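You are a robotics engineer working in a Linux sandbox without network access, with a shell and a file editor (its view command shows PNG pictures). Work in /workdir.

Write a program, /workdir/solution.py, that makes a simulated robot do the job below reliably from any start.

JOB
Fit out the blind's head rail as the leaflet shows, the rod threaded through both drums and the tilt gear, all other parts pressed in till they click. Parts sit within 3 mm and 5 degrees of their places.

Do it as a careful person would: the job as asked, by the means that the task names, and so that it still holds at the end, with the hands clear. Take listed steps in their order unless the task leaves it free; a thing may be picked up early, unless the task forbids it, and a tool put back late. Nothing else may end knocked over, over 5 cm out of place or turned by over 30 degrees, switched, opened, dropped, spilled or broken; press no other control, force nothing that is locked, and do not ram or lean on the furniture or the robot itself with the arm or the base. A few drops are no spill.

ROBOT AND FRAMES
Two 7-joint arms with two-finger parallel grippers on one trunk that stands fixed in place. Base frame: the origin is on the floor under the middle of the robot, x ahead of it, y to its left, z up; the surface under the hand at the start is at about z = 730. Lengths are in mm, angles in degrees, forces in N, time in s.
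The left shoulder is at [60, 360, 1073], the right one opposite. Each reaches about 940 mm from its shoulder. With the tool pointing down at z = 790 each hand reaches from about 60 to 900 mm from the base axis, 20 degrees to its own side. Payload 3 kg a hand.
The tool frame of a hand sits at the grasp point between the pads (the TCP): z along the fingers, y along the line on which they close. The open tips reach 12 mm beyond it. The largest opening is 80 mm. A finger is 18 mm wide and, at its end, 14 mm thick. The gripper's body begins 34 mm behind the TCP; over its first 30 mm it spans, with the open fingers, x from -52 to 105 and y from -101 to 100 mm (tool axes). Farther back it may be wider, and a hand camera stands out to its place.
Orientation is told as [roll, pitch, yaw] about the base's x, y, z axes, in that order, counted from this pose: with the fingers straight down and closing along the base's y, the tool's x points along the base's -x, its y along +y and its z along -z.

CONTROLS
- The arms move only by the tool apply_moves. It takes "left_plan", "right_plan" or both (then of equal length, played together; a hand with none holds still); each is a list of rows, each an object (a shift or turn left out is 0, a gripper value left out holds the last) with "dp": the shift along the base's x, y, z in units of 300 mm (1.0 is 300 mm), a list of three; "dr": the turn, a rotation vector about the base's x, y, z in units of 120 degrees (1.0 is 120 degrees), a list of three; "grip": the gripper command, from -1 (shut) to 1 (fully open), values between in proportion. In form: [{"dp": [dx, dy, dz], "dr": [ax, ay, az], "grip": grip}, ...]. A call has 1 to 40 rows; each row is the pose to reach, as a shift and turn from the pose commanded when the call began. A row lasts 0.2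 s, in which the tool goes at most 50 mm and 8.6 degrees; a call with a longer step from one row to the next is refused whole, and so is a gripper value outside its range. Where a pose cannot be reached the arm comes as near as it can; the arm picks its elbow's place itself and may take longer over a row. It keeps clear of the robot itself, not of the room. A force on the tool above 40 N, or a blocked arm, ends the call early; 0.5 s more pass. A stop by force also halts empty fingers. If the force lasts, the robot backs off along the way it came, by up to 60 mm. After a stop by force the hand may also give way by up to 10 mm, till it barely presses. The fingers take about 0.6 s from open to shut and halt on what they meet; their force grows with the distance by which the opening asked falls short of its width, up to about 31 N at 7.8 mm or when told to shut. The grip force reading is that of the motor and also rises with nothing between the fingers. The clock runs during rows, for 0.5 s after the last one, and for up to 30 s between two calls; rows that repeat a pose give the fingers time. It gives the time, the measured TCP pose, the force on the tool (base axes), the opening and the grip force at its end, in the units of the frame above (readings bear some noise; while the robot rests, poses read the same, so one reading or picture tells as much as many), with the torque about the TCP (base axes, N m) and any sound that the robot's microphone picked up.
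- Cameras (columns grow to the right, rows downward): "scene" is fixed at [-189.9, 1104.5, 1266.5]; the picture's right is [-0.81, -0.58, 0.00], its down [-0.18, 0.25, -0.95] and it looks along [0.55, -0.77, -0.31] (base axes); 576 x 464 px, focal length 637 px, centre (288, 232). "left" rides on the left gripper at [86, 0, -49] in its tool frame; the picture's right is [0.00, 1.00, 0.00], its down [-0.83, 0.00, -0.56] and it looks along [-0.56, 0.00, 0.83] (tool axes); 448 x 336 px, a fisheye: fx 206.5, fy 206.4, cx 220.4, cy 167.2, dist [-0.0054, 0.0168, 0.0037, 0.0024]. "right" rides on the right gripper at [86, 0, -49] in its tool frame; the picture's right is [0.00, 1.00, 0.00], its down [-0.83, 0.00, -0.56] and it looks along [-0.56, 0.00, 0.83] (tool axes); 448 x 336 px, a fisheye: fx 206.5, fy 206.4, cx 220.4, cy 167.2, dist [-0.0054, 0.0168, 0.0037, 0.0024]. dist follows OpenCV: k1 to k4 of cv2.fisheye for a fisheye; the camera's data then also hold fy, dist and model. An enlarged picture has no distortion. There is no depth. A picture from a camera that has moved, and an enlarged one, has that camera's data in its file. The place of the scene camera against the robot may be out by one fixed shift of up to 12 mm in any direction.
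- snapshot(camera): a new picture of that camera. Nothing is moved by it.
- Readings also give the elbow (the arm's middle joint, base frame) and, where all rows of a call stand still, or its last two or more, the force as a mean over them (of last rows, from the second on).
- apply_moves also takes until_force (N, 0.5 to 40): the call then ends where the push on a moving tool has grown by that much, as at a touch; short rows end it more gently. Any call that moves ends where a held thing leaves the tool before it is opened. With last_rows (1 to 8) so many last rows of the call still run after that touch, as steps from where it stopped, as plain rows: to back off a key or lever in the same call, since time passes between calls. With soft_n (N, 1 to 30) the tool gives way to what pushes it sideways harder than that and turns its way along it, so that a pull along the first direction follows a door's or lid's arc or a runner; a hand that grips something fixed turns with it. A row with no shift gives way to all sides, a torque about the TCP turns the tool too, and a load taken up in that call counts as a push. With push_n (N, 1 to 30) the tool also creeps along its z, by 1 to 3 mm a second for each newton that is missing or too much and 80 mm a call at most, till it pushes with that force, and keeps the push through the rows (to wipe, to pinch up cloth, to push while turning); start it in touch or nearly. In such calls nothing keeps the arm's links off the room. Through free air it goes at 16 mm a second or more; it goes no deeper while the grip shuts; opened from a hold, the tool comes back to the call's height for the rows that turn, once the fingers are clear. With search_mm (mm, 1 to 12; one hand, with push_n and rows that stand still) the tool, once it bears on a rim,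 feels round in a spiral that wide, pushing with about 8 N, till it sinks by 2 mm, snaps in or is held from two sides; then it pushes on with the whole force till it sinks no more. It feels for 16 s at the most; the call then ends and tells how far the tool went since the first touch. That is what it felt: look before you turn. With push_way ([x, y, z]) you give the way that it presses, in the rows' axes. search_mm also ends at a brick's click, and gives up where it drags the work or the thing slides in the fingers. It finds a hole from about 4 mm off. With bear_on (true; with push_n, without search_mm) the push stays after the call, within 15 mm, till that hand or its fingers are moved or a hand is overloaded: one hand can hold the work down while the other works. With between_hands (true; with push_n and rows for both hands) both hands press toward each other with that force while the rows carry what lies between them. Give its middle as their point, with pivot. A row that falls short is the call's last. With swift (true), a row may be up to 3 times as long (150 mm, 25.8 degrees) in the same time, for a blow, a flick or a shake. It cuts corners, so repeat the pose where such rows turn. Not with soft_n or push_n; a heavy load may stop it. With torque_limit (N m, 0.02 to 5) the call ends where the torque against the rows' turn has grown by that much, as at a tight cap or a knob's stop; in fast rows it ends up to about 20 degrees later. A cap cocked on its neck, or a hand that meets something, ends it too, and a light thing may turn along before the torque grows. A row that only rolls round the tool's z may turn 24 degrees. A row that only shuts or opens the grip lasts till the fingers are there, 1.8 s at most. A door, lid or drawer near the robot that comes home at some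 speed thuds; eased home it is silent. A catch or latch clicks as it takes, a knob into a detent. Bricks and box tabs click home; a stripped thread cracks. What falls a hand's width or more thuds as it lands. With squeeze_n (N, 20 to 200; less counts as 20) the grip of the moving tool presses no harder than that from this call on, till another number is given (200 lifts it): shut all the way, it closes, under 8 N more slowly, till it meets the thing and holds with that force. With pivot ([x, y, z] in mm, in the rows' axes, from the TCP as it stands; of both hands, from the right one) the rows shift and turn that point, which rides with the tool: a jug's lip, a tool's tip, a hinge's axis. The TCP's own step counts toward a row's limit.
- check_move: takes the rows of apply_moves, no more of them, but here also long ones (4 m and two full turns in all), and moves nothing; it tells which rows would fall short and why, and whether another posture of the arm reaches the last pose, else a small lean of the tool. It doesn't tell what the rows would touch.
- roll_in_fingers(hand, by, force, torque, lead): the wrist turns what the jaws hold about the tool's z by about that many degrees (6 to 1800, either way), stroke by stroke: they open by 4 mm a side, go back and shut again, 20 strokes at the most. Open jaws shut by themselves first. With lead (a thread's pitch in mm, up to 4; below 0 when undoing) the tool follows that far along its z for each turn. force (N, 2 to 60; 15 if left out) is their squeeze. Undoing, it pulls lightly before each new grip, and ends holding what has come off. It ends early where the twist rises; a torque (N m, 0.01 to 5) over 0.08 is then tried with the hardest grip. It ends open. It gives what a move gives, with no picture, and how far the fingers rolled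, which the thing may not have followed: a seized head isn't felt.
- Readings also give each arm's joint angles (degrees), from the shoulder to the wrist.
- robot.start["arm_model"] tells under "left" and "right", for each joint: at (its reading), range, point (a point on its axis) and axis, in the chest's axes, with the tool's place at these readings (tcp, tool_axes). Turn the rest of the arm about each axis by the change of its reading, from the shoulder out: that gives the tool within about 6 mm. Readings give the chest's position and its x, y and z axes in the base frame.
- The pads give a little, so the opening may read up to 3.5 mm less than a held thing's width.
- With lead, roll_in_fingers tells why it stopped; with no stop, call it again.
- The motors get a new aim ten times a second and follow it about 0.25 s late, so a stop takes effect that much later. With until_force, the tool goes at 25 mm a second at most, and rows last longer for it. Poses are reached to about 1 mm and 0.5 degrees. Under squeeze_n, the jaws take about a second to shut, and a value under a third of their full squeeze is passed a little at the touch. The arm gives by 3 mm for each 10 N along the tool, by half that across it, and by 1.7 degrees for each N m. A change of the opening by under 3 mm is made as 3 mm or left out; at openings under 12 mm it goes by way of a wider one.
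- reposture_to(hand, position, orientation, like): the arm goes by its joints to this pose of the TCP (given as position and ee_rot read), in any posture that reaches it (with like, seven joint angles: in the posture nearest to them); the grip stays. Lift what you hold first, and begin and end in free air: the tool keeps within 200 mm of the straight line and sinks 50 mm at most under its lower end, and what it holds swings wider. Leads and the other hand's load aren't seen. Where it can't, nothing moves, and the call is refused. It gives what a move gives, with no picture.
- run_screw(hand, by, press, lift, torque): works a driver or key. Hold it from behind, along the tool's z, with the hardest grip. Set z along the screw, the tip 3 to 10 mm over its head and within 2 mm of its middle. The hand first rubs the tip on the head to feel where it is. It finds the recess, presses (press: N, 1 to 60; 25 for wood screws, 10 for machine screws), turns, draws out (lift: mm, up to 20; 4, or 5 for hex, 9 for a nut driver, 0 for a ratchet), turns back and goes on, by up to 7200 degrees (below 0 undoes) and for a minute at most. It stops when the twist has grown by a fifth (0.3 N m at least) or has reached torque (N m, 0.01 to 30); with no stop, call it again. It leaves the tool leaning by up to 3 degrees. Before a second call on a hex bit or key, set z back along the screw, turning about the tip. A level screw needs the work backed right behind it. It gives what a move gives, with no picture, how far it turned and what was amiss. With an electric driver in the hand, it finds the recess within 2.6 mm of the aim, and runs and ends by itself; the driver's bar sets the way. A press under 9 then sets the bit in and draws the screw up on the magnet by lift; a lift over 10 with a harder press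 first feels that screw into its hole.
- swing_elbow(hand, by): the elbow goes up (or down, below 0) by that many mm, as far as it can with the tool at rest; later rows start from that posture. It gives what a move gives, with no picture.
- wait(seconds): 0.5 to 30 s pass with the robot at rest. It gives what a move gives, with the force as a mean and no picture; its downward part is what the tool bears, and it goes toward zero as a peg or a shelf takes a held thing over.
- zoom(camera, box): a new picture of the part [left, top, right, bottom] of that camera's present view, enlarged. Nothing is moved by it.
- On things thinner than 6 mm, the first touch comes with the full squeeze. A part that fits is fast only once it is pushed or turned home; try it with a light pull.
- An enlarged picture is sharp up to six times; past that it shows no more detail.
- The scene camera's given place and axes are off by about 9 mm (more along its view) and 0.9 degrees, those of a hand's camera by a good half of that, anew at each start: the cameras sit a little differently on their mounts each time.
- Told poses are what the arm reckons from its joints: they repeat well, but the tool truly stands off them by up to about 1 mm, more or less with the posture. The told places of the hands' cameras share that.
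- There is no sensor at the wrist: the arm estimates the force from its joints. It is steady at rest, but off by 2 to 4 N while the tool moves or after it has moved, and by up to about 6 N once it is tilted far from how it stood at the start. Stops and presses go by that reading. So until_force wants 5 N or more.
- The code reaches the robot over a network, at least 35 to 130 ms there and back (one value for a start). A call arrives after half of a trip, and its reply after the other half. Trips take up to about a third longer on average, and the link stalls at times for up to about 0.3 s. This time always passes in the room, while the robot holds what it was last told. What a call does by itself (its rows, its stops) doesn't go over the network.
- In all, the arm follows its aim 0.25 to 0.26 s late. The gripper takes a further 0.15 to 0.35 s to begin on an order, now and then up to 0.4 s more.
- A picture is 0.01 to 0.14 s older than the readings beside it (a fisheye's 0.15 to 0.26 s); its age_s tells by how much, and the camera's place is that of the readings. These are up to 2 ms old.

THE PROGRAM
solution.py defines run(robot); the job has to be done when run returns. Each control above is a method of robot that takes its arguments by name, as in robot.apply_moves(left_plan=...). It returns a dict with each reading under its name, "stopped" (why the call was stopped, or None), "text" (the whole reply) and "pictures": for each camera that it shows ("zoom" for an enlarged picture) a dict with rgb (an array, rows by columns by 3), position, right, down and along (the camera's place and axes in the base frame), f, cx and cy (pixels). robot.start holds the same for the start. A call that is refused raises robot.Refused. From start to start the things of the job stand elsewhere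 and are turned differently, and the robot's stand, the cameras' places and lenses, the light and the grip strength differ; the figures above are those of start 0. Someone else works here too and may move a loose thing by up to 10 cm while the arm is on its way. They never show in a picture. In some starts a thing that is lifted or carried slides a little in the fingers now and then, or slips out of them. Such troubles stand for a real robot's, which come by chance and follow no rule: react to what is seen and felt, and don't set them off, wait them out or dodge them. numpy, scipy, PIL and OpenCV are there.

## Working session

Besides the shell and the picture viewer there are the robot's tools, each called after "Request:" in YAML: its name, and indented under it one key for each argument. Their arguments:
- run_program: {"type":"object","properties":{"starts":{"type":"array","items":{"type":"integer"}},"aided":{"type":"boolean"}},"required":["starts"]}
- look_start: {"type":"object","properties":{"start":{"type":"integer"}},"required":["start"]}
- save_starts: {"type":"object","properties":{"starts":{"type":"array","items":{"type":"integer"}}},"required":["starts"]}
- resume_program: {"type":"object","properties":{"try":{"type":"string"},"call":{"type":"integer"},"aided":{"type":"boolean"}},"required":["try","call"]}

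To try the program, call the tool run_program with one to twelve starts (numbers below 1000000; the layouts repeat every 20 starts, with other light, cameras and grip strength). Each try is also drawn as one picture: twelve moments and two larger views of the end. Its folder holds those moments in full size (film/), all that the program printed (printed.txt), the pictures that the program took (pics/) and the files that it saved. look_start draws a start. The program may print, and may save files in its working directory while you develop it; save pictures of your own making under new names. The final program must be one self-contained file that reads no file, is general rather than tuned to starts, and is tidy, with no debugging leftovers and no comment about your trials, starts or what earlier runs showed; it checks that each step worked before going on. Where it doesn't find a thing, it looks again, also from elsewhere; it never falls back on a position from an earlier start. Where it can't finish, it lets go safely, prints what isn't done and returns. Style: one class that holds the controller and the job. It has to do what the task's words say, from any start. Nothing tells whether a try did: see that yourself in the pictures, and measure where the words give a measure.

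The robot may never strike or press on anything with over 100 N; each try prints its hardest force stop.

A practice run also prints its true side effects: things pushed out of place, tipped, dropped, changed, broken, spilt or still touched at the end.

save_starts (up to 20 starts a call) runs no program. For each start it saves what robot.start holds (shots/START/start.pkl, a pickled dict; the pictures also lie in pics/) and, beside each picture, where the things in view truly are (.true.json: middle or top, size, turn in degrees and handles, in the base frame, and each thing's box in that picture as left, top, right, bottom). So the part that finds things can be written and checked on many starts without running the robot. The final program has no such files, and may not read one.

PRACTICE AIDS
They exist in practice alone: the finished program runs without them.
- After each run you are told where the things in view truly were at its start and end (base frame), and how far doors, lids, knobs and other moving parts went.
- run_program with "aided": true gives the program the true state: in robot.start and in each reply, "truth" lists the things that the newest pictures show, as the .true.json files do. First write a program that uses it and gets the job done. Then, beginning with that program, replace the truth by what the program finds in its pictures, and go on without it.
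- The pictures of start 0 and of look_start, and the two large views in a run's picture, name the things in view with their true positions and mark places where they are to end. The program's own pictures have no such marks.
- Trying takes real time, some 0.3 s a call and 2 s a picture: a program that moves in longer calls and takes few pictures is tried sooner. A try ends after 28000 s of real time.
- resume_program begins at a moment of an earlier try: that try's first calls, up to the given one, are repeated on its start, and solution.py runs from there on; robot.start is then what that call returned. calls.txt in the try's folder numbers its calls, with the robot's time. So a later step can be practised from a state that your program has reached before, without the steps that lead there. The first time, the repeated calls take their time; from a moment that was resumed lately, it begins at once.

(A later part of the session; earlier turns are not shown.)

View /tmp/m0.png

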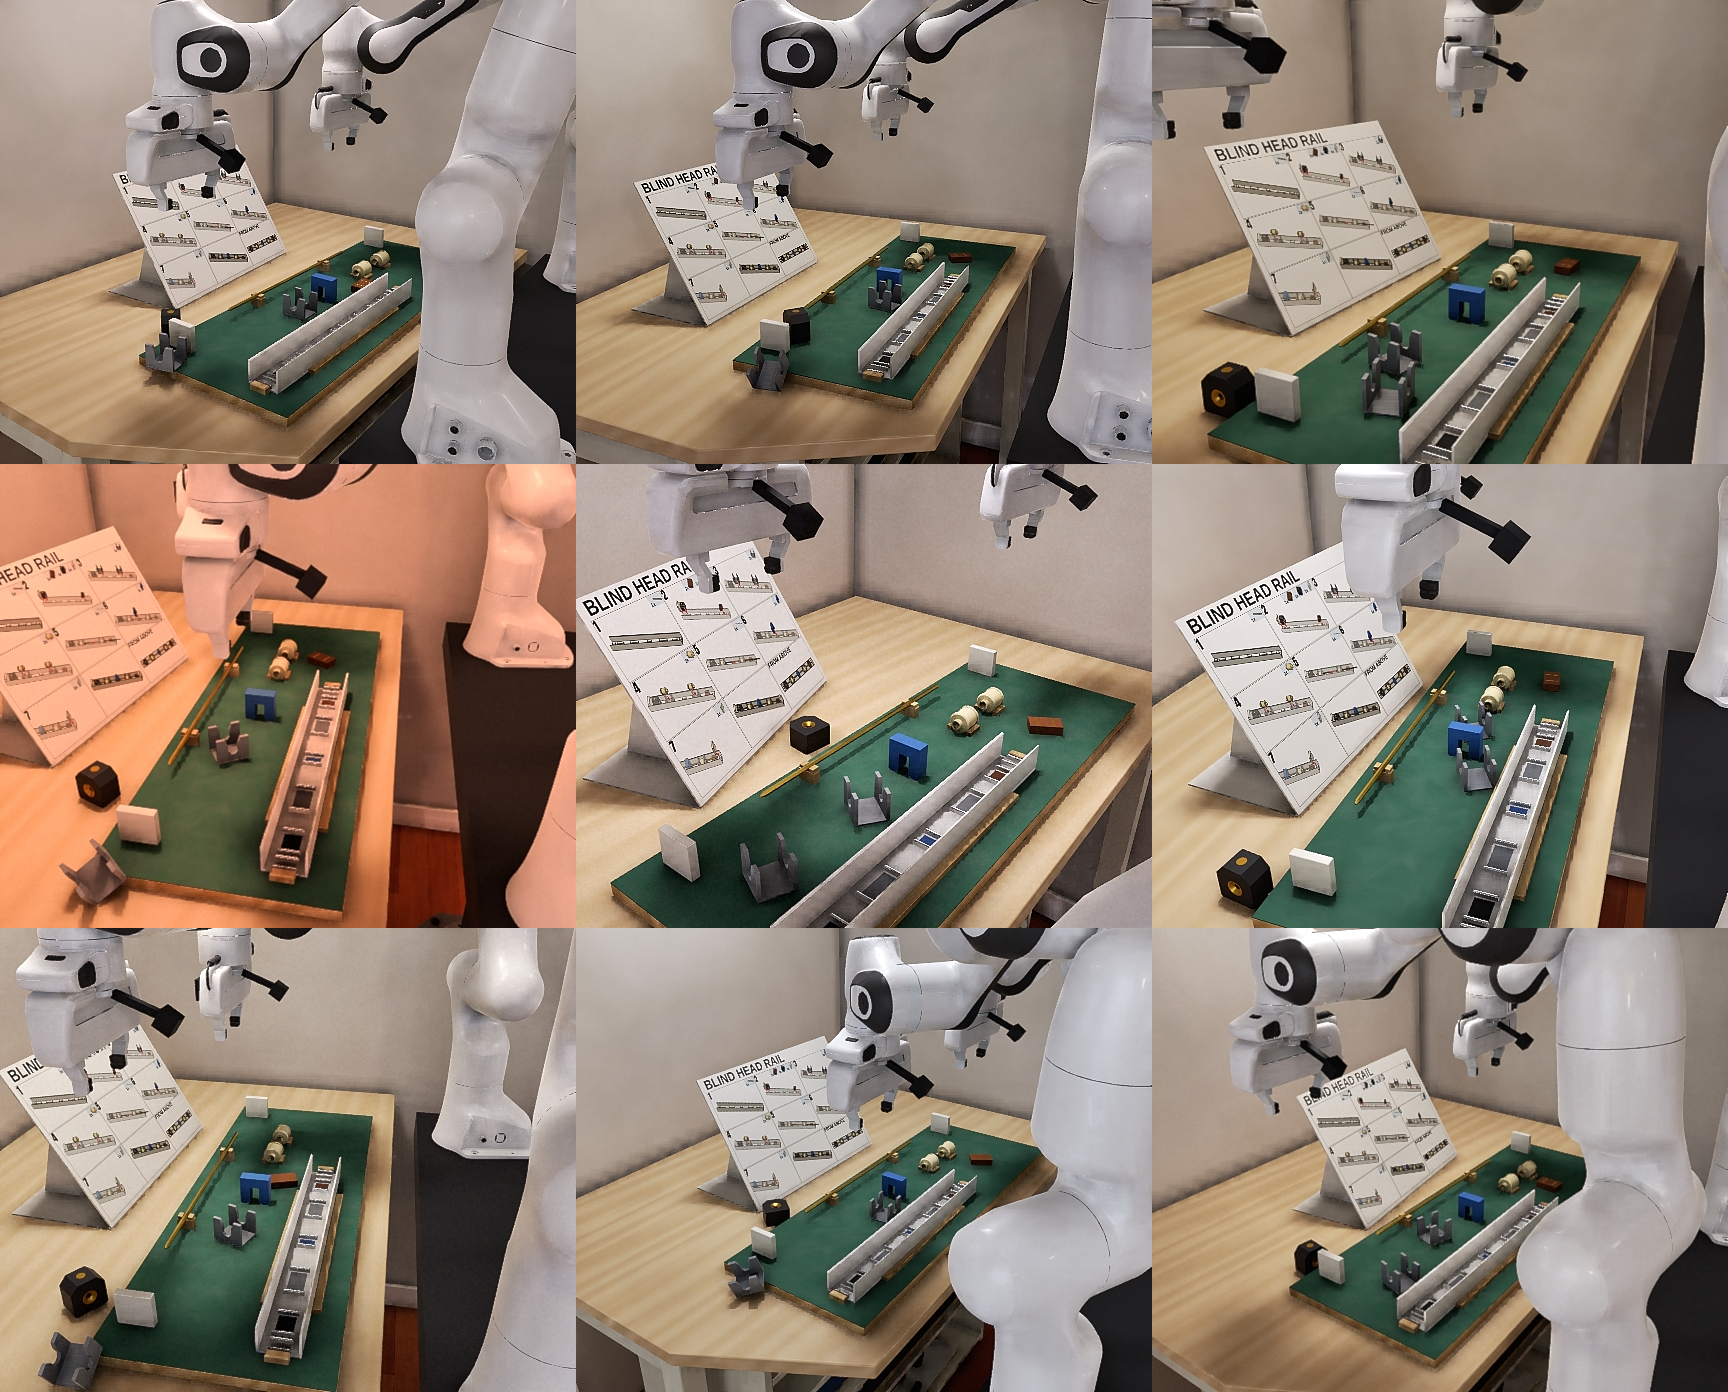

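View /tmp/m1.png

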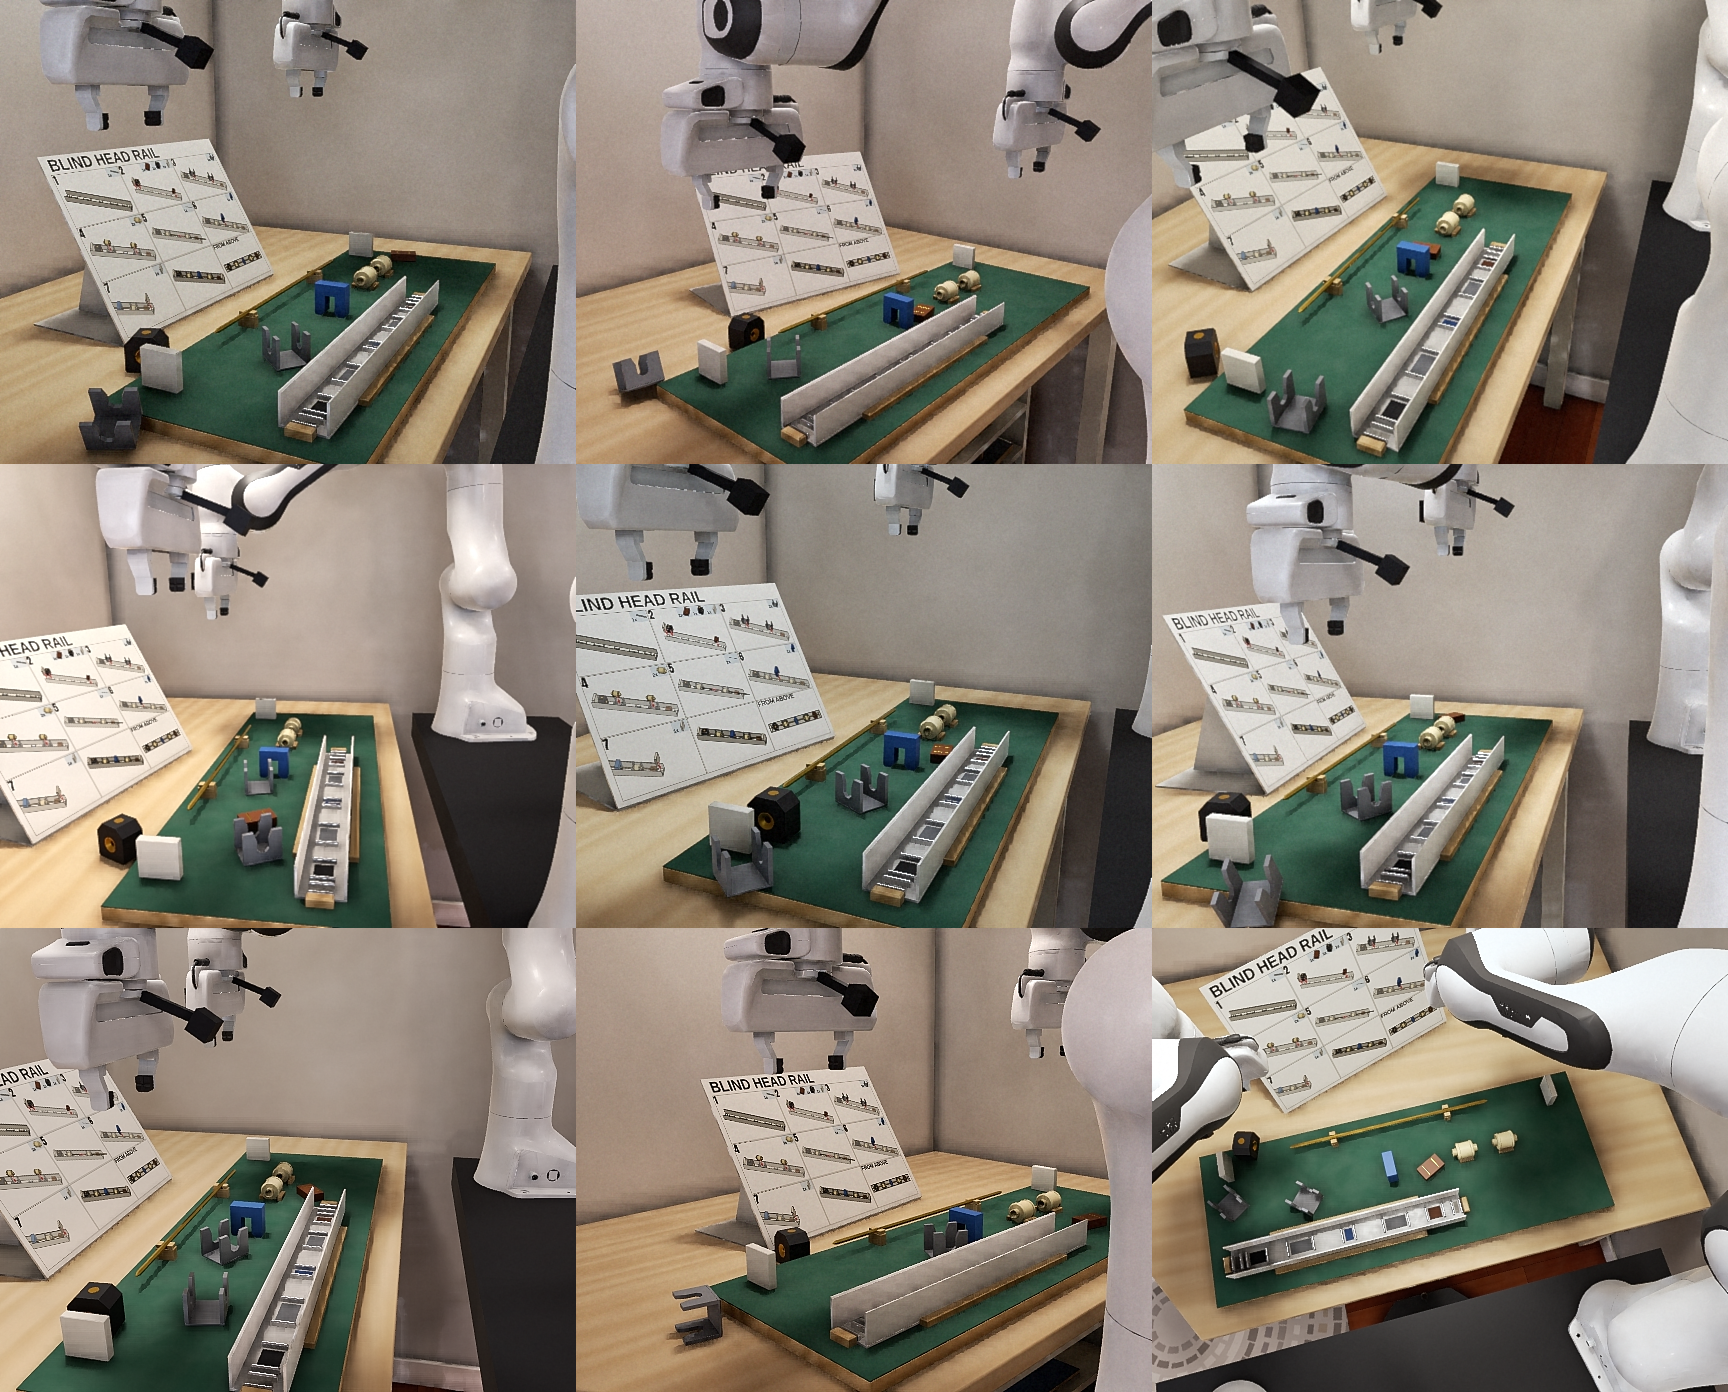

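```bash
mkdir -p /workdir/dev; cd /workdir; cat > dev/base.py <<'EOF'
import numpy as np, cv2, time, pickle
from scipy.spatial.transform import Rotation as Rot
from PIL import Image
R0=np.diag([-1.,1.,-1.])
def rpy(r,p,y): return Rot.from_euler('xyz',[r,p,y],degrees=True)
class X:
    def __init__(s,robot):
        s.r=robot; s.last=robot.start
        s.cmd={h:[np.array(robot.start[h+'_position'],float),Rot.from_euler('xyz',robot.start[h+'_ee_rot'],degrees=True)] for h in('left','right')}
        s.n=0
    def go(s,h,p,rot=None,grip=None,step=40,astep=8,hold=1,**kw):
        p0,r0=s.cmd[h]; p=np.array(p,float); rot=r0 if rot is None else rot
        rv=(rot*r0.inv()).as_rotvec(degrees=True)
        n=int(max(1,np.ceil(np.linalg.norm(p-p0)/step),np.ceil(np.linalg.norm(rv)/astep)))
        rows=[dict(dp=((p-p0)*k/n/300).tolist(),dr=(rv*k/n/120).tolist()) for k in range(1,n+1)]
        if grip is not None:
            for r in rows: r['grip']=grip
        rows+= [rows[-1]]*hold
        t=time.time()
        o=s.r.apply_moves(**{h+'_plan':rows},**kw)
        s.last=o; s.cmd[h]=[p,rot]
        print('go',h,p,'->',o[h+'_position'],o[h+'_ee_rot'],o[h+'_wrist_force'],o['stopped'],list(o.get('pictures',{})),'t',o['t'],'real',round(time.time()-t,1))
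        return o
    def save(s,pic,name):
        Image.fromarray(np.asarray(pic['rgb'],np.uint8)).save(name+'.png'); pickle.dump(pic,open(name+'.pkl','wb'))
    def snap(s,c,name):
        o=s.r.snapshot(camera=c); s.save(o['pictures'][c],name); return o
    def zoom(s,c,box,name):
        o=s.r.zoom(camera=c,box=box); p=o['pictures']['zoom']; s.save(p,name)
        print('zoom',name,box,{k:(v if k!='rgb' else v.shape) for k,v in p.items()}); return o
EOF
cat dev/base.py > solution.py; cat >> solution.py <<'EOF'
def run(robot):
    x=X(robot)
    print(robot.start.get('truth'))
    print([m for m in dir(robot) if not m.startswith('_')])
    o=x.go('right',[540,60,1000],rpy(0,-29,0))
    print(o['text']); print(list(o))
    o=x.snap('right','leaf')
    print(o['text'])
    x.zoom('right',[74,57,374,282],'leafz')
    for i,cx in enumerate([150,224,298]):
        for j,cy in enumerate([110,165,220]):
            x.zoom('right',[cx-56,cy-42,cx+56,cy+42],f'leaf_{i}{j}')
EOF
```

```text
(no output)
```

Request:
run_program:
  starts: [0]
  aided: true

```text
start 0: the program ran to its end; ended at 4 s after 12 calls; force stops 0; side effects: none; picture: runs/003_start0/film.png
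truly, at the start (base frame, mm): tape drum middle [448.0, -68.0, 766.0], turned -90.0 degrees; tape drum middle [448.0, -153.0, 766.0], turned -90.0 degrees; tilt rod middle [541.0, 67.0, 769.0], turned -90.0 degrees; cord lock middle [409.0, -4.0, 756.0], turned -178.0 degrees; end plug middle [530.0, 407.0, 773.0], turned -90.0 degrees; drum cradle middle [512.0, 461.0, 769.0], turned 104.0 degrees; end plug middle [530.0, -273.0, 773.0], turned -90.0 degrees; drum cradle middle [448.0, 172.0, 769.0], turned -90.0 degrees; tilt gear middle [605.0, 361.0, 755.0], turned -136.0 degrees; centre brace middle [448.0, 87.0, 773.0], turned -90.0 degrees; teal work board middle [420.0, 67.0, 751.0], turned -90.0 degrees; head rail middle [340.0, 197.0, 768.0], turned -90.0 degrees; leaflet middle [788.0, 76.0, 863.0], turned -86.0 degrees
truly, at the end (base frame, mm): tape drum middle [448.0, -68.0, 766.0], turned -90.0 degrees; tape drum middle [448.0, -153.0, 766.0], turned -90.0 degrees; tilt rod middle [541.0, 67.0, 769.0], turned -90.0 degrees; cord lock middle [409.0, -4.0, 756.0], turned -178.0 degrees; end plug middle [530.0, 407.0, 773.0], turned -90.0 degrees; drum cradle middle [512.0, 461.0, 769.0], turned 104.0 degrees; end plug middle [530.0, -273.0, 773.0], turned -90.0 degrees; drum cradle middle [448.0, 172.0, 769.0], turned -90.0 degrees; tilt gear middle [605.0, 361.0, 755.0], turned -136.0 degrees; centre brace middle [448.0, 87.0, 773.0], turned -90.0 degrees; teal work board middle [420.0, 67.0, 751.0], turned -90.0 degrees; leaflet middle [788.0, 76.0, 863.0], turned -86.0 degrees; head rail middle [340.0, 197.0, 768.0], turned -90.0 degrees
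'down': array([ 0.4462, -0.0021,  0.895 ]), 'along': array([ 0.895 ,  0.0019, -0.4462]), 'f': 639.4, 'cx': 492.8, 'cy': 440.9, 'age_s': 0.187, 'rgb': (448, 448, 3)}
zoom leaf_01 [94, 123, 206, 207] {'position': array([ 440.5,   60. , 1000. ]), 'right': array([-6.0e-04,  1.0e+00,  2.7e-03]), 'down': array([ 0.4462, -0.0021,  0.895 ]), 'along': array([ 0.895 ,  0.0018, -0.4462]), 'f': 695.0, 'cx': 496.2, 'cy': 232.8, 'age_s': 0.198, 'rgb': (448, 448, 3)}
zoom leaf_02 [94, 178, 206, 262] {'position': array([ 440.6,   60. , 1000. ]), 'right': array([-6.0e-04,  1.0e+00,  2.7e-03]), 'down': array([ 0.4462, -0.0021,  0.895 ]), 'along': array([ 0.895 ,  0.0018, -0.4462]), 'f': 645.1, 'cx': 492.8, 'cy': 21.9, 'age_s': 0.208, 'rgb': (448, 448, 3)}
zoom leaf_10 [168, 68, 280, 152] {'position': array([ 440.6,   60. , 1000. ]), 'right': array([-6.0e-04,  1.0e+00,  2.7e-03]), 'down': array([ 0.4461, -0.0021,  0.895 ]), 'along': array([ 0.895 ,  0.0017, -0.4461]), 'f': 739.6, 'cx': 208.6, 'cy': 450.1, 'age_s': 0.196, 'rgb': (448, 448, 3)}
zoom leaf_11 [168, 123, 280, 207] {'position': array([ 440.6,   60. , 1000. ]), 'right': array([-6.0e-04,  1.0e+00,  2.7e-03]), 'down': array([ 0.4461, -0.0021,  0.895 ]), 'along': array([ 0.895 ,  0.0017, -0.4461]), 'f': 791.9, 'cx': 208.7, 'cy': 233.1, 'age_s': 0.206, 'rgb': (448, 448, 3)}
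zoom leaf_12 [168, 178, 280, 262] {'position': array([ 440.6,   60. , 1000. ]), 'right': array([-6.0e-04,  1.0e+00,  2.7e-03]), 'down': array([ 0.4461, -0.0021,  0.895 ]), 'along': array([ 0.895 ,  0.0017, -0.4461]), 'f': 745.6, 'cx': 208.4, 'cy': 14.0, 'age_s': 0.2, 'rgb': (448, 448, 3)}
zoom leaf_20 [242, 68, 354, 152] {'position': array([ 440.6,   60. , 1000. ]), 'right': array([-6.0e-04,  1.0e+00,  2.7e-03]), 'down': array([ 0.4462, -0.0021,  0.895 ]), 'along': array([ 0.895 ,  0.0017, -0.4462]), 'f': 618.2, 'cx': -65.3, 'cy': 437.3, 'age_s': 0.201, 'rgb': (448, 448, 3)}
zoom leaf_21 [242, 123, 354, 207] {'position': array([ 440.6,   60. , 1000. ]), 'right': array([-6.0e-04,  1.0e+00,  2.7e-03]), 'down': array([ 0.4462, -0.0021,  0.895 ]), 'along': array([ 0.895 ,  0.0018, -0.4462]), 'f': 675.0, 'cx': -70.9, 'cy': 232.8, 'age_s': 0.202, 'rgb': (448, 448, 3)}
zoom leaf_22 [242, 178, 354, 262] {'position': array([ 440.6,   60. , 1000. ]), 'right': array([-6.0e-04,  1.0e+00,  2.7e-03]), 'down': array([ 0.4462, -0.0021,  0.895 ]), 'along': array([ 0.895 ,  0.0017, -0.4462]), 'f': 624.6, 'cx': -66.0, 'cy': 25.1, 'age_s': 0.189, 'rgb': (448, 448, 3)}
```

```bash
cd /workdir; ls -R runs/003_start0; head -c 6000 runs/003_start0/printed.txt; cat runs/003_start0/calls.txt
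```

```text
runs/003_start0:
calls.txt
film
film.png
leaf.pkl
leaf.png
leaf_00.pkl
leaf_00.png
leaf_01.pkl
leaf_01.png
leaf_02.pkl
leaf_02.png
leaf_10.pkl
leaf_10.png
leaf_11.pkl
leaf_11.png
leaf_12.pkl
leaf_12.png
leaf_20.pkl
leaf_20.png
leaf_21.pkl
leaf_21.png
leaf_22.pkl
leaf_22.png
leafz.pkl
leafz.png
pics
printed.txt
solution.py

runs/003_start0/film:
00_0s.png
01_0s.png
02_0s.png
03_0s.png
04_0s.png
05_0s.png
06_4s.png
07_4s.png
08_4s.png
09_4s.png
10_4s.png
11_4s.png

runs/003_start0/pics:
000_left.json
000_left.png
000_right.json
000_right.png
000_scene.json
000_scene.png
002_right.json
002_right.png
003_zoom.json
003_zoom.png
004_zoom.json
004_zoom.png
005_zoom.json
005_zoom.png
006_zoom.json
006_zoom.png
007_zoom.json
007_zoom.png
008_zoom.json
008_zoom.png
009_zoom.json
009_zoom.png
010_zoom.json
010_zoom.png
011_zoom.json
011_zoom.png
012_zoom.json
012_zoom.png
[{'name': 'tape drum', 'centre': [448.0, -68.0, 766.0], 'size': [50.0, 34.0, 34.0], 'yaw': -90.0, 'tilt': 0, 'foot_top_z': [749.0, 783.0]}, {'name': 'tape drum', 'centre': [448.0, -153.0, 766.0], 'size': [50.0, 34.0, 34.0], 'yaw': -90.0, 'tilt': 0, 'foot_top_z': [749.0, 783.0]}, {'name': 'tilt rod', 'centre': [541.0, 67.0, 769.0], 'size': [418.0, 7.0, 7.0], 'yaw': -90.0, 'tilt': 15, 'foot_top_z': [765.0, 774.0]}, {'name': 'cord lock', 'centre': [409.0, -4.0, 756.0], 'size': [30.0, 50.0, 16.0], 'yaw': -178.0, 'tilt': 0, 'foot_top_z': [748.0, 764.0]}, {'name': 'end plug', 'centre': [530.0, 407.0, 773.0], 'size': [12.0, 50.0, 50.0], 'yaw': -90.0, 'tilt': 0, 'foot_top_z': [748.0, 798.0]}, {'name': 'drum cradle', 'centre': [512.0, 461.0, 769.0], 'size': [46.0, 50.0, 43.0], 'yaw': 104.0, 'tilt': 0, 'foot_top_z': [748.0, 791.0]}, {'name': 'end plug', 'centre': [530.0, -273.0, 773.0], 'size': [12.0, 50.0, 50.0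], 'yaw': -90.0, 'tilt': 0, 'foot_top_z': [748.0, 798.0]}, {'name': 'drum cradle', 'centre': [448.0, 172.0, 769.0], 'size': [46.0, 50.0, 43.0], 'yaw': -90.0, 'tilt': 0, 'foot_top_z': [748.0, 791.0]}, {'name': 'tilt gear', 'centre': [605.0, 361.0, 755.0], 'size': [34.0, 50.0, 50.0], 'yaw': -136.0, 'tilt': 0, 'foot_top_z': [730.0, 780.0]}, {'name': 'centre brace', 'centre': [448.0, 87.0, 773.0], 'size': [20.0, 50.0, 50.0], 'yaw': -90.0, 'tilt': 0, 'foot_top_z': [748.0, 798.0]}, {'name': 'teal work board', 'centre': [420.0, 67.0, 751.0], 'size': [800.0, 310.0, 42.0], 'yaw': -90.0, 'tilt': 0, 'foot_top_z': [730.0, 772.0]}, {'name': 'head rail', 'centre': [340.0, 197.0, 768.0], 'size': [460.0, 57.0, 40.0], 'yaw': -90.0, 'tilt': 0, 'foot_top_z': [748.0, 788.0]}, {'name': 'leaflet', 'centre': [788.0, 76.0, 863.0], 'size': [420.0, 193.0, 265.0], 'yaw': -86.0, 'tilt': 0, 'foot_top_z': [730.0, 995.0]}]
['Refused', 'start']
go right [ 540.   60. 1000.] -> [539.4, 60.1, 999.6] [0.1, -29.3, 0.0] [-2.3, -0.1, -2.0] None [] t 1.9 real 1.7
t: 1.9
left_position: [493.1, 416.2, 1026.5]
left_ee_rot: [0.0, 0.0, 0.0]
left_wrist_force: [0.2, 0.5, -0.3]
left_wrist_torque: [0.04, 0.06, 0.0]
left_opening: 80.0
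left_grip_force: 0.0
left_joint angles: [-10.1, -15.9, 2.6, 143.0, 0.9, 52.9, -8.1]
left_elbow: [52.9, 355.1, 1398.9]
right_position: [539.4, 60.1, 999.6]
right_ee_rot: [0.1, -29.3, 0.0]
right_wrist_force: [-2.3, -0.1, -2.0]
right_wrist_torque: [0.09, -0.34, -0.27]
right_opening: 80.0
right_grip_force: 0.0
right_joint angles: [36.3, 12.6, 7.2, 119.3, -41.6, 32.7, 75.5]
right_elbow: [174.0, -264.0, 1363.1]
right joints allow a turn about the tool's z of: [40.0, -290.0]
chest position: [0.1, 0.0, 1073.0]
chest axes: [[1.0, 0.0, -0.0001], [0.0, 1.0, 0.0], [0.0001, 0.0, 1.0]]
['stopped', 'text', 't', 'left_position', 'left_ee_rot', 'left_wrist_force', 'left_wrist_torque', 'left_opening', 'left_grip_force', 'left_joint angles', 'left_elbow', 'right_position', 'right_ee_rot', 'right_wrist_force', 'right_wrist_torque', 'right_opening', 'right_grip_force', 'right_joint angles', 'right_elbow', "right joints allow a turn about the tool's z of", 'chest position', 'chest axes', 'truth', 'pictures']
taken
zoom leafz [74, 57, 374, 282] {'position': array([ 440.5,   60.1, 1000. ]), 'right': array([-8.0e-04,  1.0e+00,  2.7e-03]), 'down': array([ 0.4461, -0.002 ,  0.8951]), 'along': array([ 0.8951,  0.0019, -0.4461]), 'f': 221.0, 'cx': 215.8, 'cy': 219.4, 'age_s': 0.22, 'rgb': (448, 448, 3)}
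zoom leaf_00 [94, 68, 206, 152] {'position': array([ 440.5,   60. , 1000. ]), 'right': array([-7.0e-04,  1.0e+00,  2.8e-03]), 'down': array([ 0.4462, -0.0021,  0.895 ]), 'along': array([ 0.895 ,  0.0019, -0.4462]), 'f': 639.4, 'cx': 492.8, 'cy': 440.9, 'age_s': 0.187, 'rgb': (448, 448, 3)}
zoom leaf_01 [94, 123, 206, 207] {'position': array([ 440.5,   60. , 1000. ]), 'right': array([-6.0e-04,  1.0e+00,  2.7e-03]), 'down': array([ 0.4462, -0.0021,  0.895 ]), 'along': array([ 0.895 ,  0.0018, -0.4462]), 'f': 695.0, 'cx': 496.2, 'cy': 232.8, 'age_s': 0.198, 'rgb': (448, 448, 3)}
zoom leaf_02 [94, 178, 206, 262] {'position': array([ 440.6,   60. , 1000. ]), 'right': array([-6.0e-04,  1.0e+00,  2.7e-03]), 'down': array([ 0.4462, -0.0021,  0.895 ]), 'along': array([ 0.895 ,  0.0018, -0.4462]), 'f': 645.1, 'cx': 492.8, 'cy': 21.9, 'age_s': 0.208, 'rgb': (448, 448, 3)}
zoom leaf_10 [168, 68, 280, 152] {'position': array([ 440.6,   60. , 1000. ]), 'right': array([-6.0e-04,  1.0e+00,  2.7e-03]), 'down': array([ 0.4461, -0.0021,  0.895 ]), 'along': array([ 0.895 ,  0.0017, -0.4461]), 'f': 739.6, 'cx': 208.6, 'cy': 450.1, 'age_s': 0.196, 'rgb': (448, 448, 3)}
zoom leaf_11 [168, 123, 280, 207] {'position': array([ 440.6,   60. , 1000. ]), 'right': array([-6.0e-04,  1.0e+00,  2.7e-03]), 'down': array([ 0.4461, -0.0021,  0.895 ]), 'along': array([ 0.895 ,  0.0017, -0.4461]), 'f': 791.9, 'cx': 208.7, 'cy': 233.1, 'age_s': 0.206, 'rgb': (448, 448, 3)}
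zoom leaf_12 [168, 178, 280, 262] {'position': array([ 440.6,   60. , 1000. ]), 'right': array([-6.0e-04,  1.0e+00,  2.7e-03]), 'down': array([ 0.4461, -0.0021,  0.895 ]), 'along': array([ 0.895 ,  0.0017, -0.4461]), 'f': 745.6, 'cx': 208.4, 'cy': 14.0, 'age_s': 0.2, 'rgb': (448, 448, 3)}
zoom leaf_20 [242, 68, 354, 152] {'position': array([ 440.6,   60. , 1000. ]), 'right': array([-6.0e-04,  1.0e+00,  2.7e-03]), 'down': array([ 0.4462, -0.0021,  0.895 ]), 'along': array([ 0.895 ,  0.0017, -0.4462]), 'f': 618.2, 'cx': -65.3, 'cy': 437.3, 'age_s': 0.201, 'rgb': (448, 448, 3)}
zoom leaf_21 [242, 123, 354, 207] {'position': array([ 440.6,   60. , 1000. ]), 'right': array([-6.0e-04,  1.0e+00,  2.7e-03]), 'down': array([ 0.4462, -0.0021,  0.895 ]), 'along': array([ 0.895 ,  0.0018, -0.4462]), 'f': 675.0, 'cx': -70.9, 'cy': 232.8, 'age_s': 0.202, 'rgb': (448, 448, 3)}
zoom leaf_22 [242, 178, 354, 262] {'position': array([ 440.6,   60. , 1000. ]), 'right': array([-6.0e-04,  1.0e+00,  2.7e-03]), 'down': array([ 0.4462, -0.0021,  0.895 ]), 'along': array([ 0.895 ,  0.0017, -0.4462]), 'f': 624.6, 'cx': -66.0, 'cy': 251 1.9 s apply_moves
2 2.0 s snapshot
3 2.2 s zoom
4 2.4 s zoom
5 2.6 s zoom
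6 2.9 s zoom
7 3.1 s zoom
8 3.3 s zoom
9 3.5 s zoom
10 3.8 s zoom
11 4.1 s zoom
12 4.5 s zoom
```

View /workdir/runs/003_start0/leafz.png

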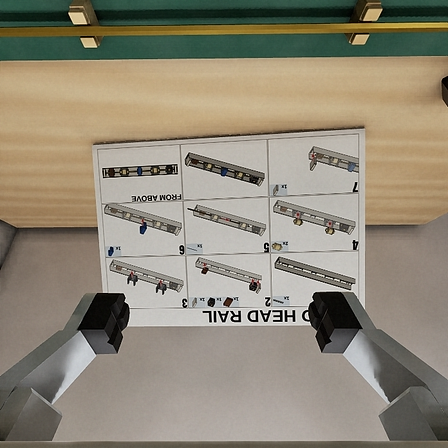

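View /workdir/runs/003_start0/film.png

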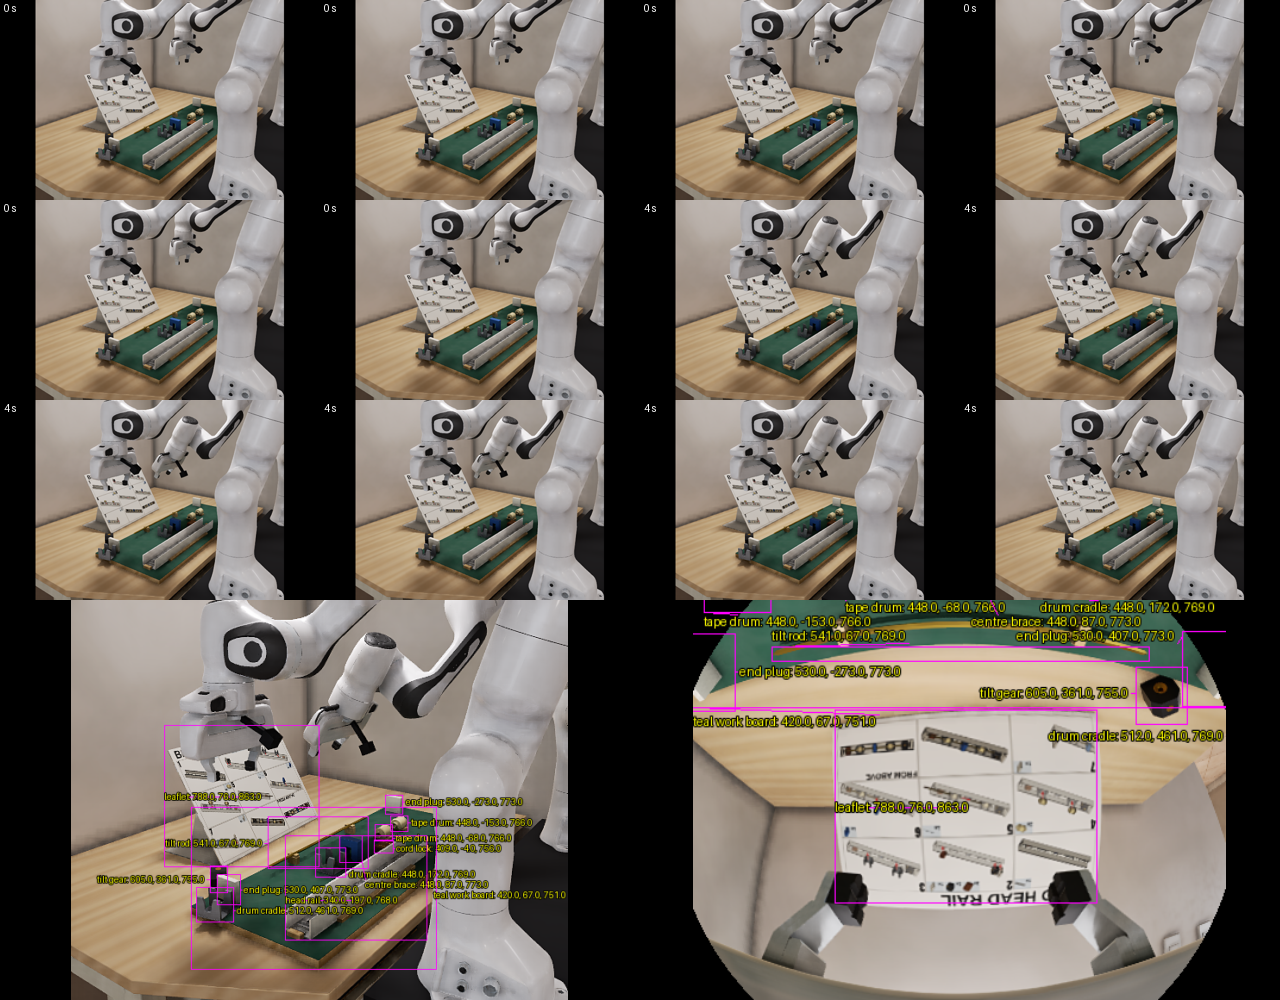

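```bash
cd /workdir; python3 -c "
from PIL import Image
W=Image.new('RGB',(448*3,448*3))
for i in range(3):
  for j in range(3):
    W.paste(Image.open(f'runs/003_start0/leaf_{i}{j}.png'),(448*i,448*j))
W.save('/tmp/leaf.png')
"
```

```text
(no output)
```

View /tmp/leaf.png

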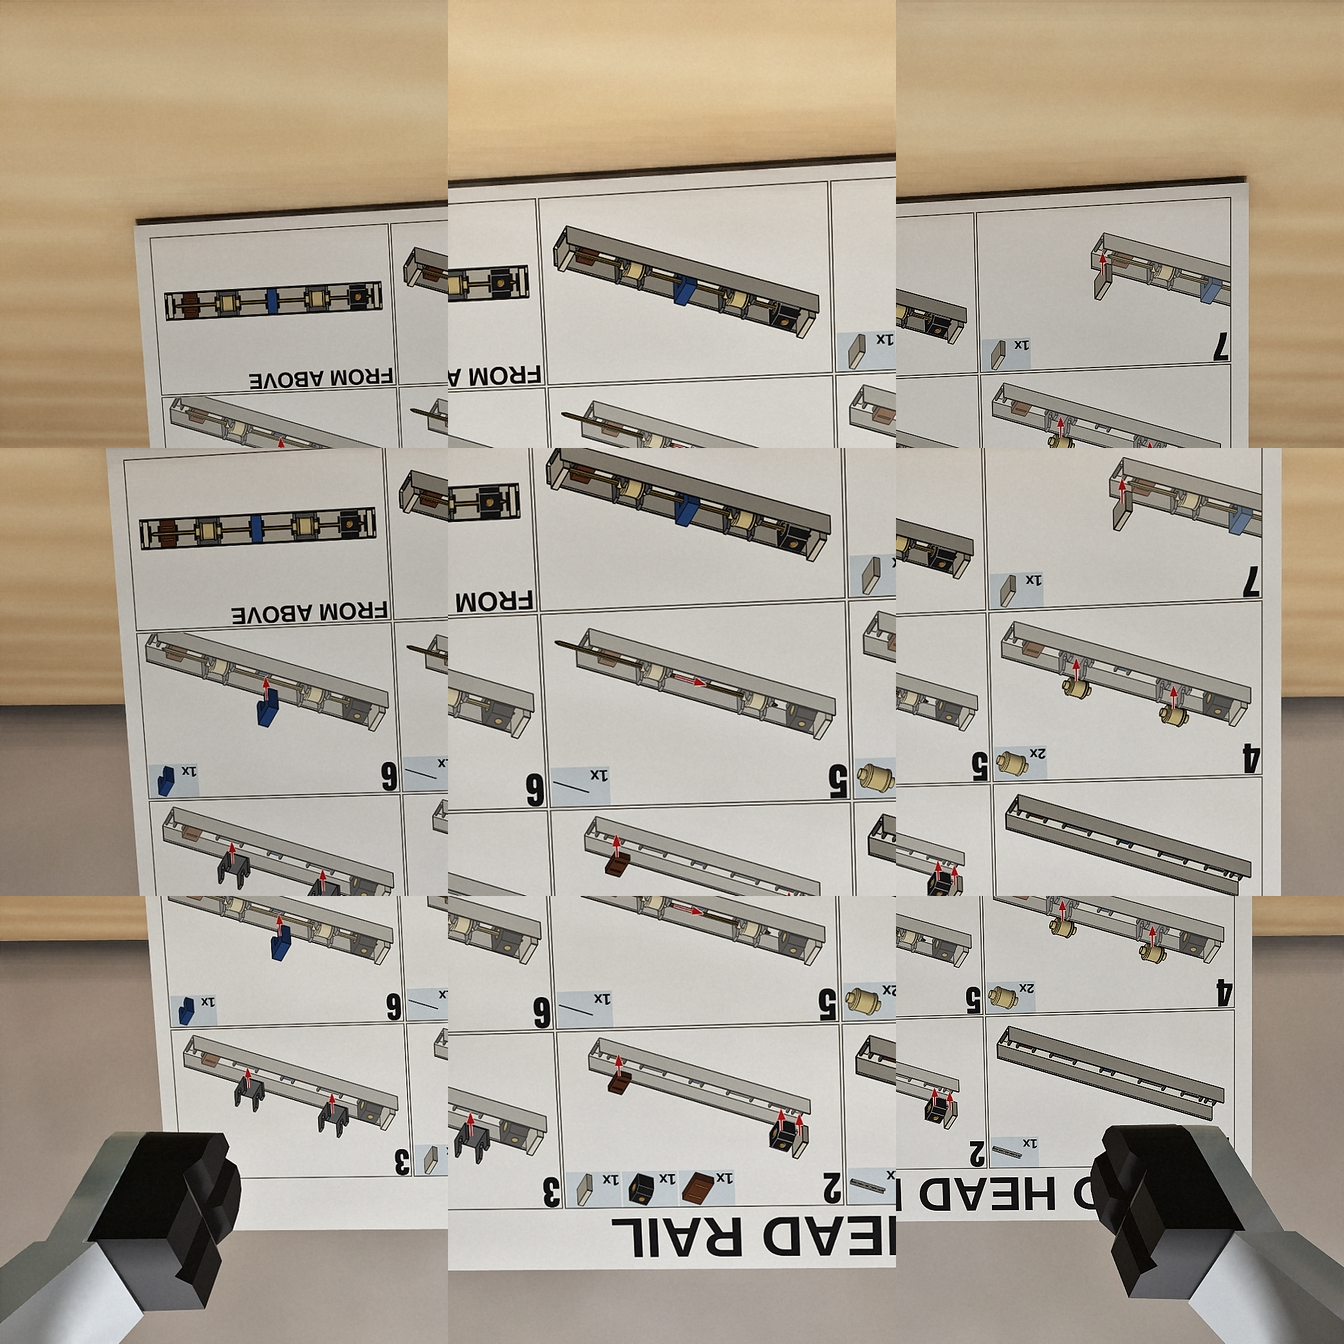

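```bash
cd /workdir; cat >> dev/base.py <<'EOF'
    def campose(s,h):
        p,r=s.cmd[h]; R=r.as_matrix()@R0
        return p+R@np.array([86,0,-49.]), R@np.array([0,1,0.]), R@np.array([-.827,0,-.562]), R@np.array([-.562,0,.827])
    def zoom_at(s,h,P,half,name):
        c,ri,do,al=s.campose(h); d=np.array(P,float)-c
        x,y,z=d@ri,d@do,d@al; r=np.hypot(x,y); th=np.arctan2(r,z); th=th*(1-.0054*th**2+.0168*th**4)
        u,v=220.4+206.5*th*x/max(r,1e-9),167.2+206.5*th*y/max(r,1e-9)
        b=[int(max(0,u-half)),int(max(0,v-half)),int(min(448,u+half)),int(min(336,v+half))]
        o=s.r.zoom(camera=h,box=b); s.save(o['pictures']['zoom'],name); return o
EOF
cat dev/base.py > solution.py; cat >> solution.py <<'EOF'
def run(robot):
    x=X(robot)
    o=x.go('right',[540,60,1000],rpy(0,-29,0))
    # leaflet panels
    for n,(u,v) in dict(p2=(222,222),p3=(150,222),p4=(296,176),p5=(222,176),p7=(305,128),p8=(222,128),p9=(143,128),p6=(146,177)).items():
        x.zoom('right',[u-38,v-38,u+38,v+38],n)
    x.go('right',[480,-150,1000],rpy(0,0,0))
    x.go('left',[440,300,960],rpy(0,34,0))
    x.snap('left','railL')
    for k,y in enumerate([400,330,260]):
        x.zoom_at('left',[340,y,760],50,f'rail{k}')
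    x.go('left',[440,100,960])
    for k,y in enumerate([190,110,30,-20]):
        x.zoom_at('left',[340,y,760],50,f'rail{k+3}')
    x.go('left',[430,120,900],rpy(0,10,0))
    x.zoom_at('left',[448,172,769],40,'cradleA')
    x.zoom_at('left',[448,87,769],40,'braceA')
    x.go('left',[500,400,900],rpy(0,0,0))
    x.zoom_at('left',[512,461,769],40,'cradleB')
    x.zoom_at('left',[605,361,755],38,'gearA')
    x.zoom_at('left',[530,407,773],40,'plugA')
    x.go('right',[430,-80,880],rpy(0,10,0))
    x.zoom_at('right',[448,-68,766],45,'drumA')
    x.zoom_at('right',[409,-4,756],45,'lockA')
    x.zoom_at('right',[541,-130,769],38,'rodA')
    x.zoom_at('right',[541,-50,769],38,'rodB')
    x.go('right',[448,-200,860],rpy(0,0,90))
    x.snap('right','endview')
    x.zoom_at('right',[448,-153,766],38,'drumB')
    x.zoom_at('right',[541,-140,769],38,'rodC')
    x.zoom_at('right',[340,-20,760],38,'railend')
    x.zoom_at('right',[448,87,773],38,'braceB')
EOF
```

```text
(no output)
```

Request:
run_program:
  starts: [0]
  aided: true

```text
start 0: the program ran to its end; ended at 24 s after 38 calls; force stops 0; side effects: none; picture: runs/004_start0/film.png
truly, at the start (base frame, mm): tape drum middle [448.0, -68.0, 766.0], turned -90.0 degrees; tape drum middle [448.0, -153.0, 766.0], turned -90.0 degrees; tilt rod middle [541.0, 67.0, 769.0], turned -90.0 degrees; cord lock middle [409.0, -4.0, 756.0], turned -178.0 degrees; end plug middle [530.0, 407.0, 773.0], turned -90.0 degrees; drum cradle middle [512.0, 461.0, 769.0], turned 104.0 degrees; end plug middle [530.0, -273.0, 773.0], turned -90.0 degrees; drum cradle middle [448.0, 172.0, 769.0], turned -90.0 degrees; tilt gear middle [605.0, 361.0, 755.0], turned -136.0 degrees; centre brace middle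 [448.0, 87.0, 773.0], turned -90.0 degrees; teal work board middle [420.0, 67.0, 751.0], turned -90.0 degrees; head rail middle [340.0, 197.0, 768.0], turned -90.0 degrees; leaflet middle [788.0, 76.0, 863.0], turned -86.0 degrees
truly, at the end (base frame, mm): tape drum middle [448.0, -68.0, 766.0], turned -90.0 degrees; tape drum middle [448.0, -153.0, 766.0], turned -90.0 degrees; tilt rod middle [541.0, 67.0, 769.0], turned -90.0 degrees; cord lock middle [409.0, -4.0, 756.0], turned -178.0 degrees; end plug middle [530.0, 407.0, 773.0], turned -90.0 degrees; drum cradle middle [512.0, 461.0, 769.0], turned 104.0 degrees; end plug middle [530.0, -273.0, 773.0], turned -90.0 degrees; drum cradle middle [448.0, 172.0, 769.0], turned -90.0 degrees; tilt gear middle [605.0, 361.0, 755.0], turned -136.0 degrees; centre brace middle [448.0, 87.0, 773.0], turned -90.0 degrees; head rail middle [340.0, 197.0, 768.0], turned -90.0 degrees; teal work board middle [420.0, 67.0, 751.0], turned -90.0 degrees; leaflet middle [788.0, 76.0, 863.0], turned -86.0 degrees
 (448, 448, 3)}
zoom p4 [258, 138, 334, 214] {'position': array([ 440.8,   59.6, 1000.5]), 'right': array([-0.0022,  1.    ,  0.0028]), 'down': array([ 0.4502, -0.0015,  0.893 ]), 'along': array([ 0.893 ,  0.0032, -0.4502]), 'f': 1015.3, 'cx': -187.2, 'cy': 173.7, 'age_s': 0.208, 'rgb': (448, 448, 3)}
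zoom p5 [184, 138, 260, 214] {'position': array([ 440.8,   59.6, 1000.6]), 'right': array([-0.0022,  1.    ,  0.0028]), 'down': array([ 0.4502, -0.0014,  0.893 ]), 'along': array([ 0.893 ,  0.0032, -0.4502]), 'f': 1182.1, 'cx': 214.0, 'cy': 171.0, 'age_s': 0.192, 'rgb': (448, 448, 3)}
zoom p7 [267, 90, 343, 166] {'position': array([ 440.8,   59.6, 1000.6]), 'right': array([-0.0022,  1.    ,  0.0027]), 'down': array([ 0.4502, -0.0014,  0.893 ]), 'along': array([ 0.893 ,  0.0032, -0.4502]), 'f': 927.3, 'cx': -213.3, 'cy': 434.9, 'age_s': 0.193, 'rgb': (448, 448, 3)}
zoom p8 [184, 90, 260, 166] {'position': array([ 440.8,   59.6, 1000.5]), 'right': array([-0.0022,  1.    ,  0.0027]), 'down': array([ 0.4502, -0.0014,  0.893 ]), 'along': array([ 0.893 ,  0.0032, -0.4502]), 'f': 1141.3, 'cx': 214.3, 'cy': 454.1, 'age_s': 0.2, 'rgb': (448, 448, 3)}
zoom p9 [105, 90, 181, 166] {'position': array([ 440.8,   59.6, 1000.5]), 'right': array([-0.0022,  1.    ,  0.0027]), 'down': array([ 0.4502, -0.0014,  0.893 ]), 'along': array([ 0.893 ,  0.0032, -0.4502]), 'f': 959.1, 'cx': 633.4, 'cy': 438.7, 'age_s': 0.187, 'rgb': (448, 448, 3)}
zoom p6 [108, 139, 184, 215] {'position': array([ 440.8,   59.6, 1000.5]), 'right': array([-0.0022,  1.    ,  0.0027]), 'down': array([ 0.4503, -0.0014,  0.8929]), 'along': array([ 0.8929,  0.0032, -0.4503]), 'f': 1018.2, 'cx': 629.1, 'cy': 167.7, 'age_s': 0.195, 'rgb': (448, 448, 3)}
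go right [ 480. -150. 1000.] -> [480.0, -149.9, 1000.2] [0.1, -0.2, 0.2] [-1.1, -2.0, -0.6] None [] t 6.2 real 1.9
go left [440. 300. 960.] -> [439.4, 299.7, 959.7] [0.0, 34.0, 0.0] [-0.9, 3.7, -1.6] None [] t 8.0 real 2.0
go left [440. 100. 960.] -> [440.4, 99.7, 959.6] [0.0, 34.0, 0.1] [-0.5, 0.6, -2.5] None [] t 10.7 real 1.5
go left [430. 120. 900.] -> [430.1, 119.6, 899.9] [0.1, 9.9, 0.2] [1.9, 1.0, -0.3] None [] t 13.3 real 1.7
go left [500. 400. 900.] -> [499.9, 400.6, 899.8] [-0.1, 0.2, 0.2] [2.2, 2.7, -0.3] None [] t 16.1 real 2.1
go right [430. -80. 880.] -> [430.0, -79.9, 880.3] [-0.1, 9.9, 0.0] [-1.7, -1.7, -2.1] None [] t 18.6 real 1.6
go right [ 448. -200.  860.] -> [447.7, -200.1, 860.3] [-0.1, -0.1, 90.0] [-2.5, 0.6, -0.4] None [] t 22.9 real 3.1
```

```bash
cd /workdir; cat > dev/mont.py <<'EOF'
import sys
from PIL import Image, ImageDraw
# usage: mont.py out cols [rot] [s=scale] files...
out=sys.argv[1]; cols=int(sys.argv[2]); a=sys.argv[3:]
rot=False; sc=1
if a[0]=='rot': rot=True; a=a[1:]
if a[0].startswith('s='): sc=float(a[0][2:]); a=a[1:]
ims=[Image.open(f).convert('RGB') for f in a]
if sc!=1: ims=[i.resize((int(i.width*sc),int(i.height*sc)),Image.LANCZOS) for i in ims]
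w=max(i.width for i in ims); h=max(i.height for i in ims)
W=Image.new('RGB',(w*cols,h*((len(ims)+cols-1)//cols)))
for k,i in enumerate(ims):
    if rot: i=i.rotate(180)
    ImageDraw.Draw(i).text((3,3),a[k].split('/')[-1][:-4],fill=(255,0,255))
    W.paste(i,(w*(k%cols),h*(k//cols)))
W.save(out)
EOF
cd runs/004_start0; python3 ../../dev/mont.py /tmp/a.png 3 rot s=1.2 p2.png p3.png p4.png p5.png p6.png p7.png p8.png p9.png
python3 ../../dev/mont.py /tmp/b.png 4 rail[0-6].png railL.png
python3 ../../dev/mont.py /tmp/c.png 4 cradleA.png cradleB.png braceA.png braceB.png gearA.png plugA.png drumA.png drumB.png lockA.png rodA.png rodB.png rodC.png railend.png endview.png
```

```text
(no output)
```

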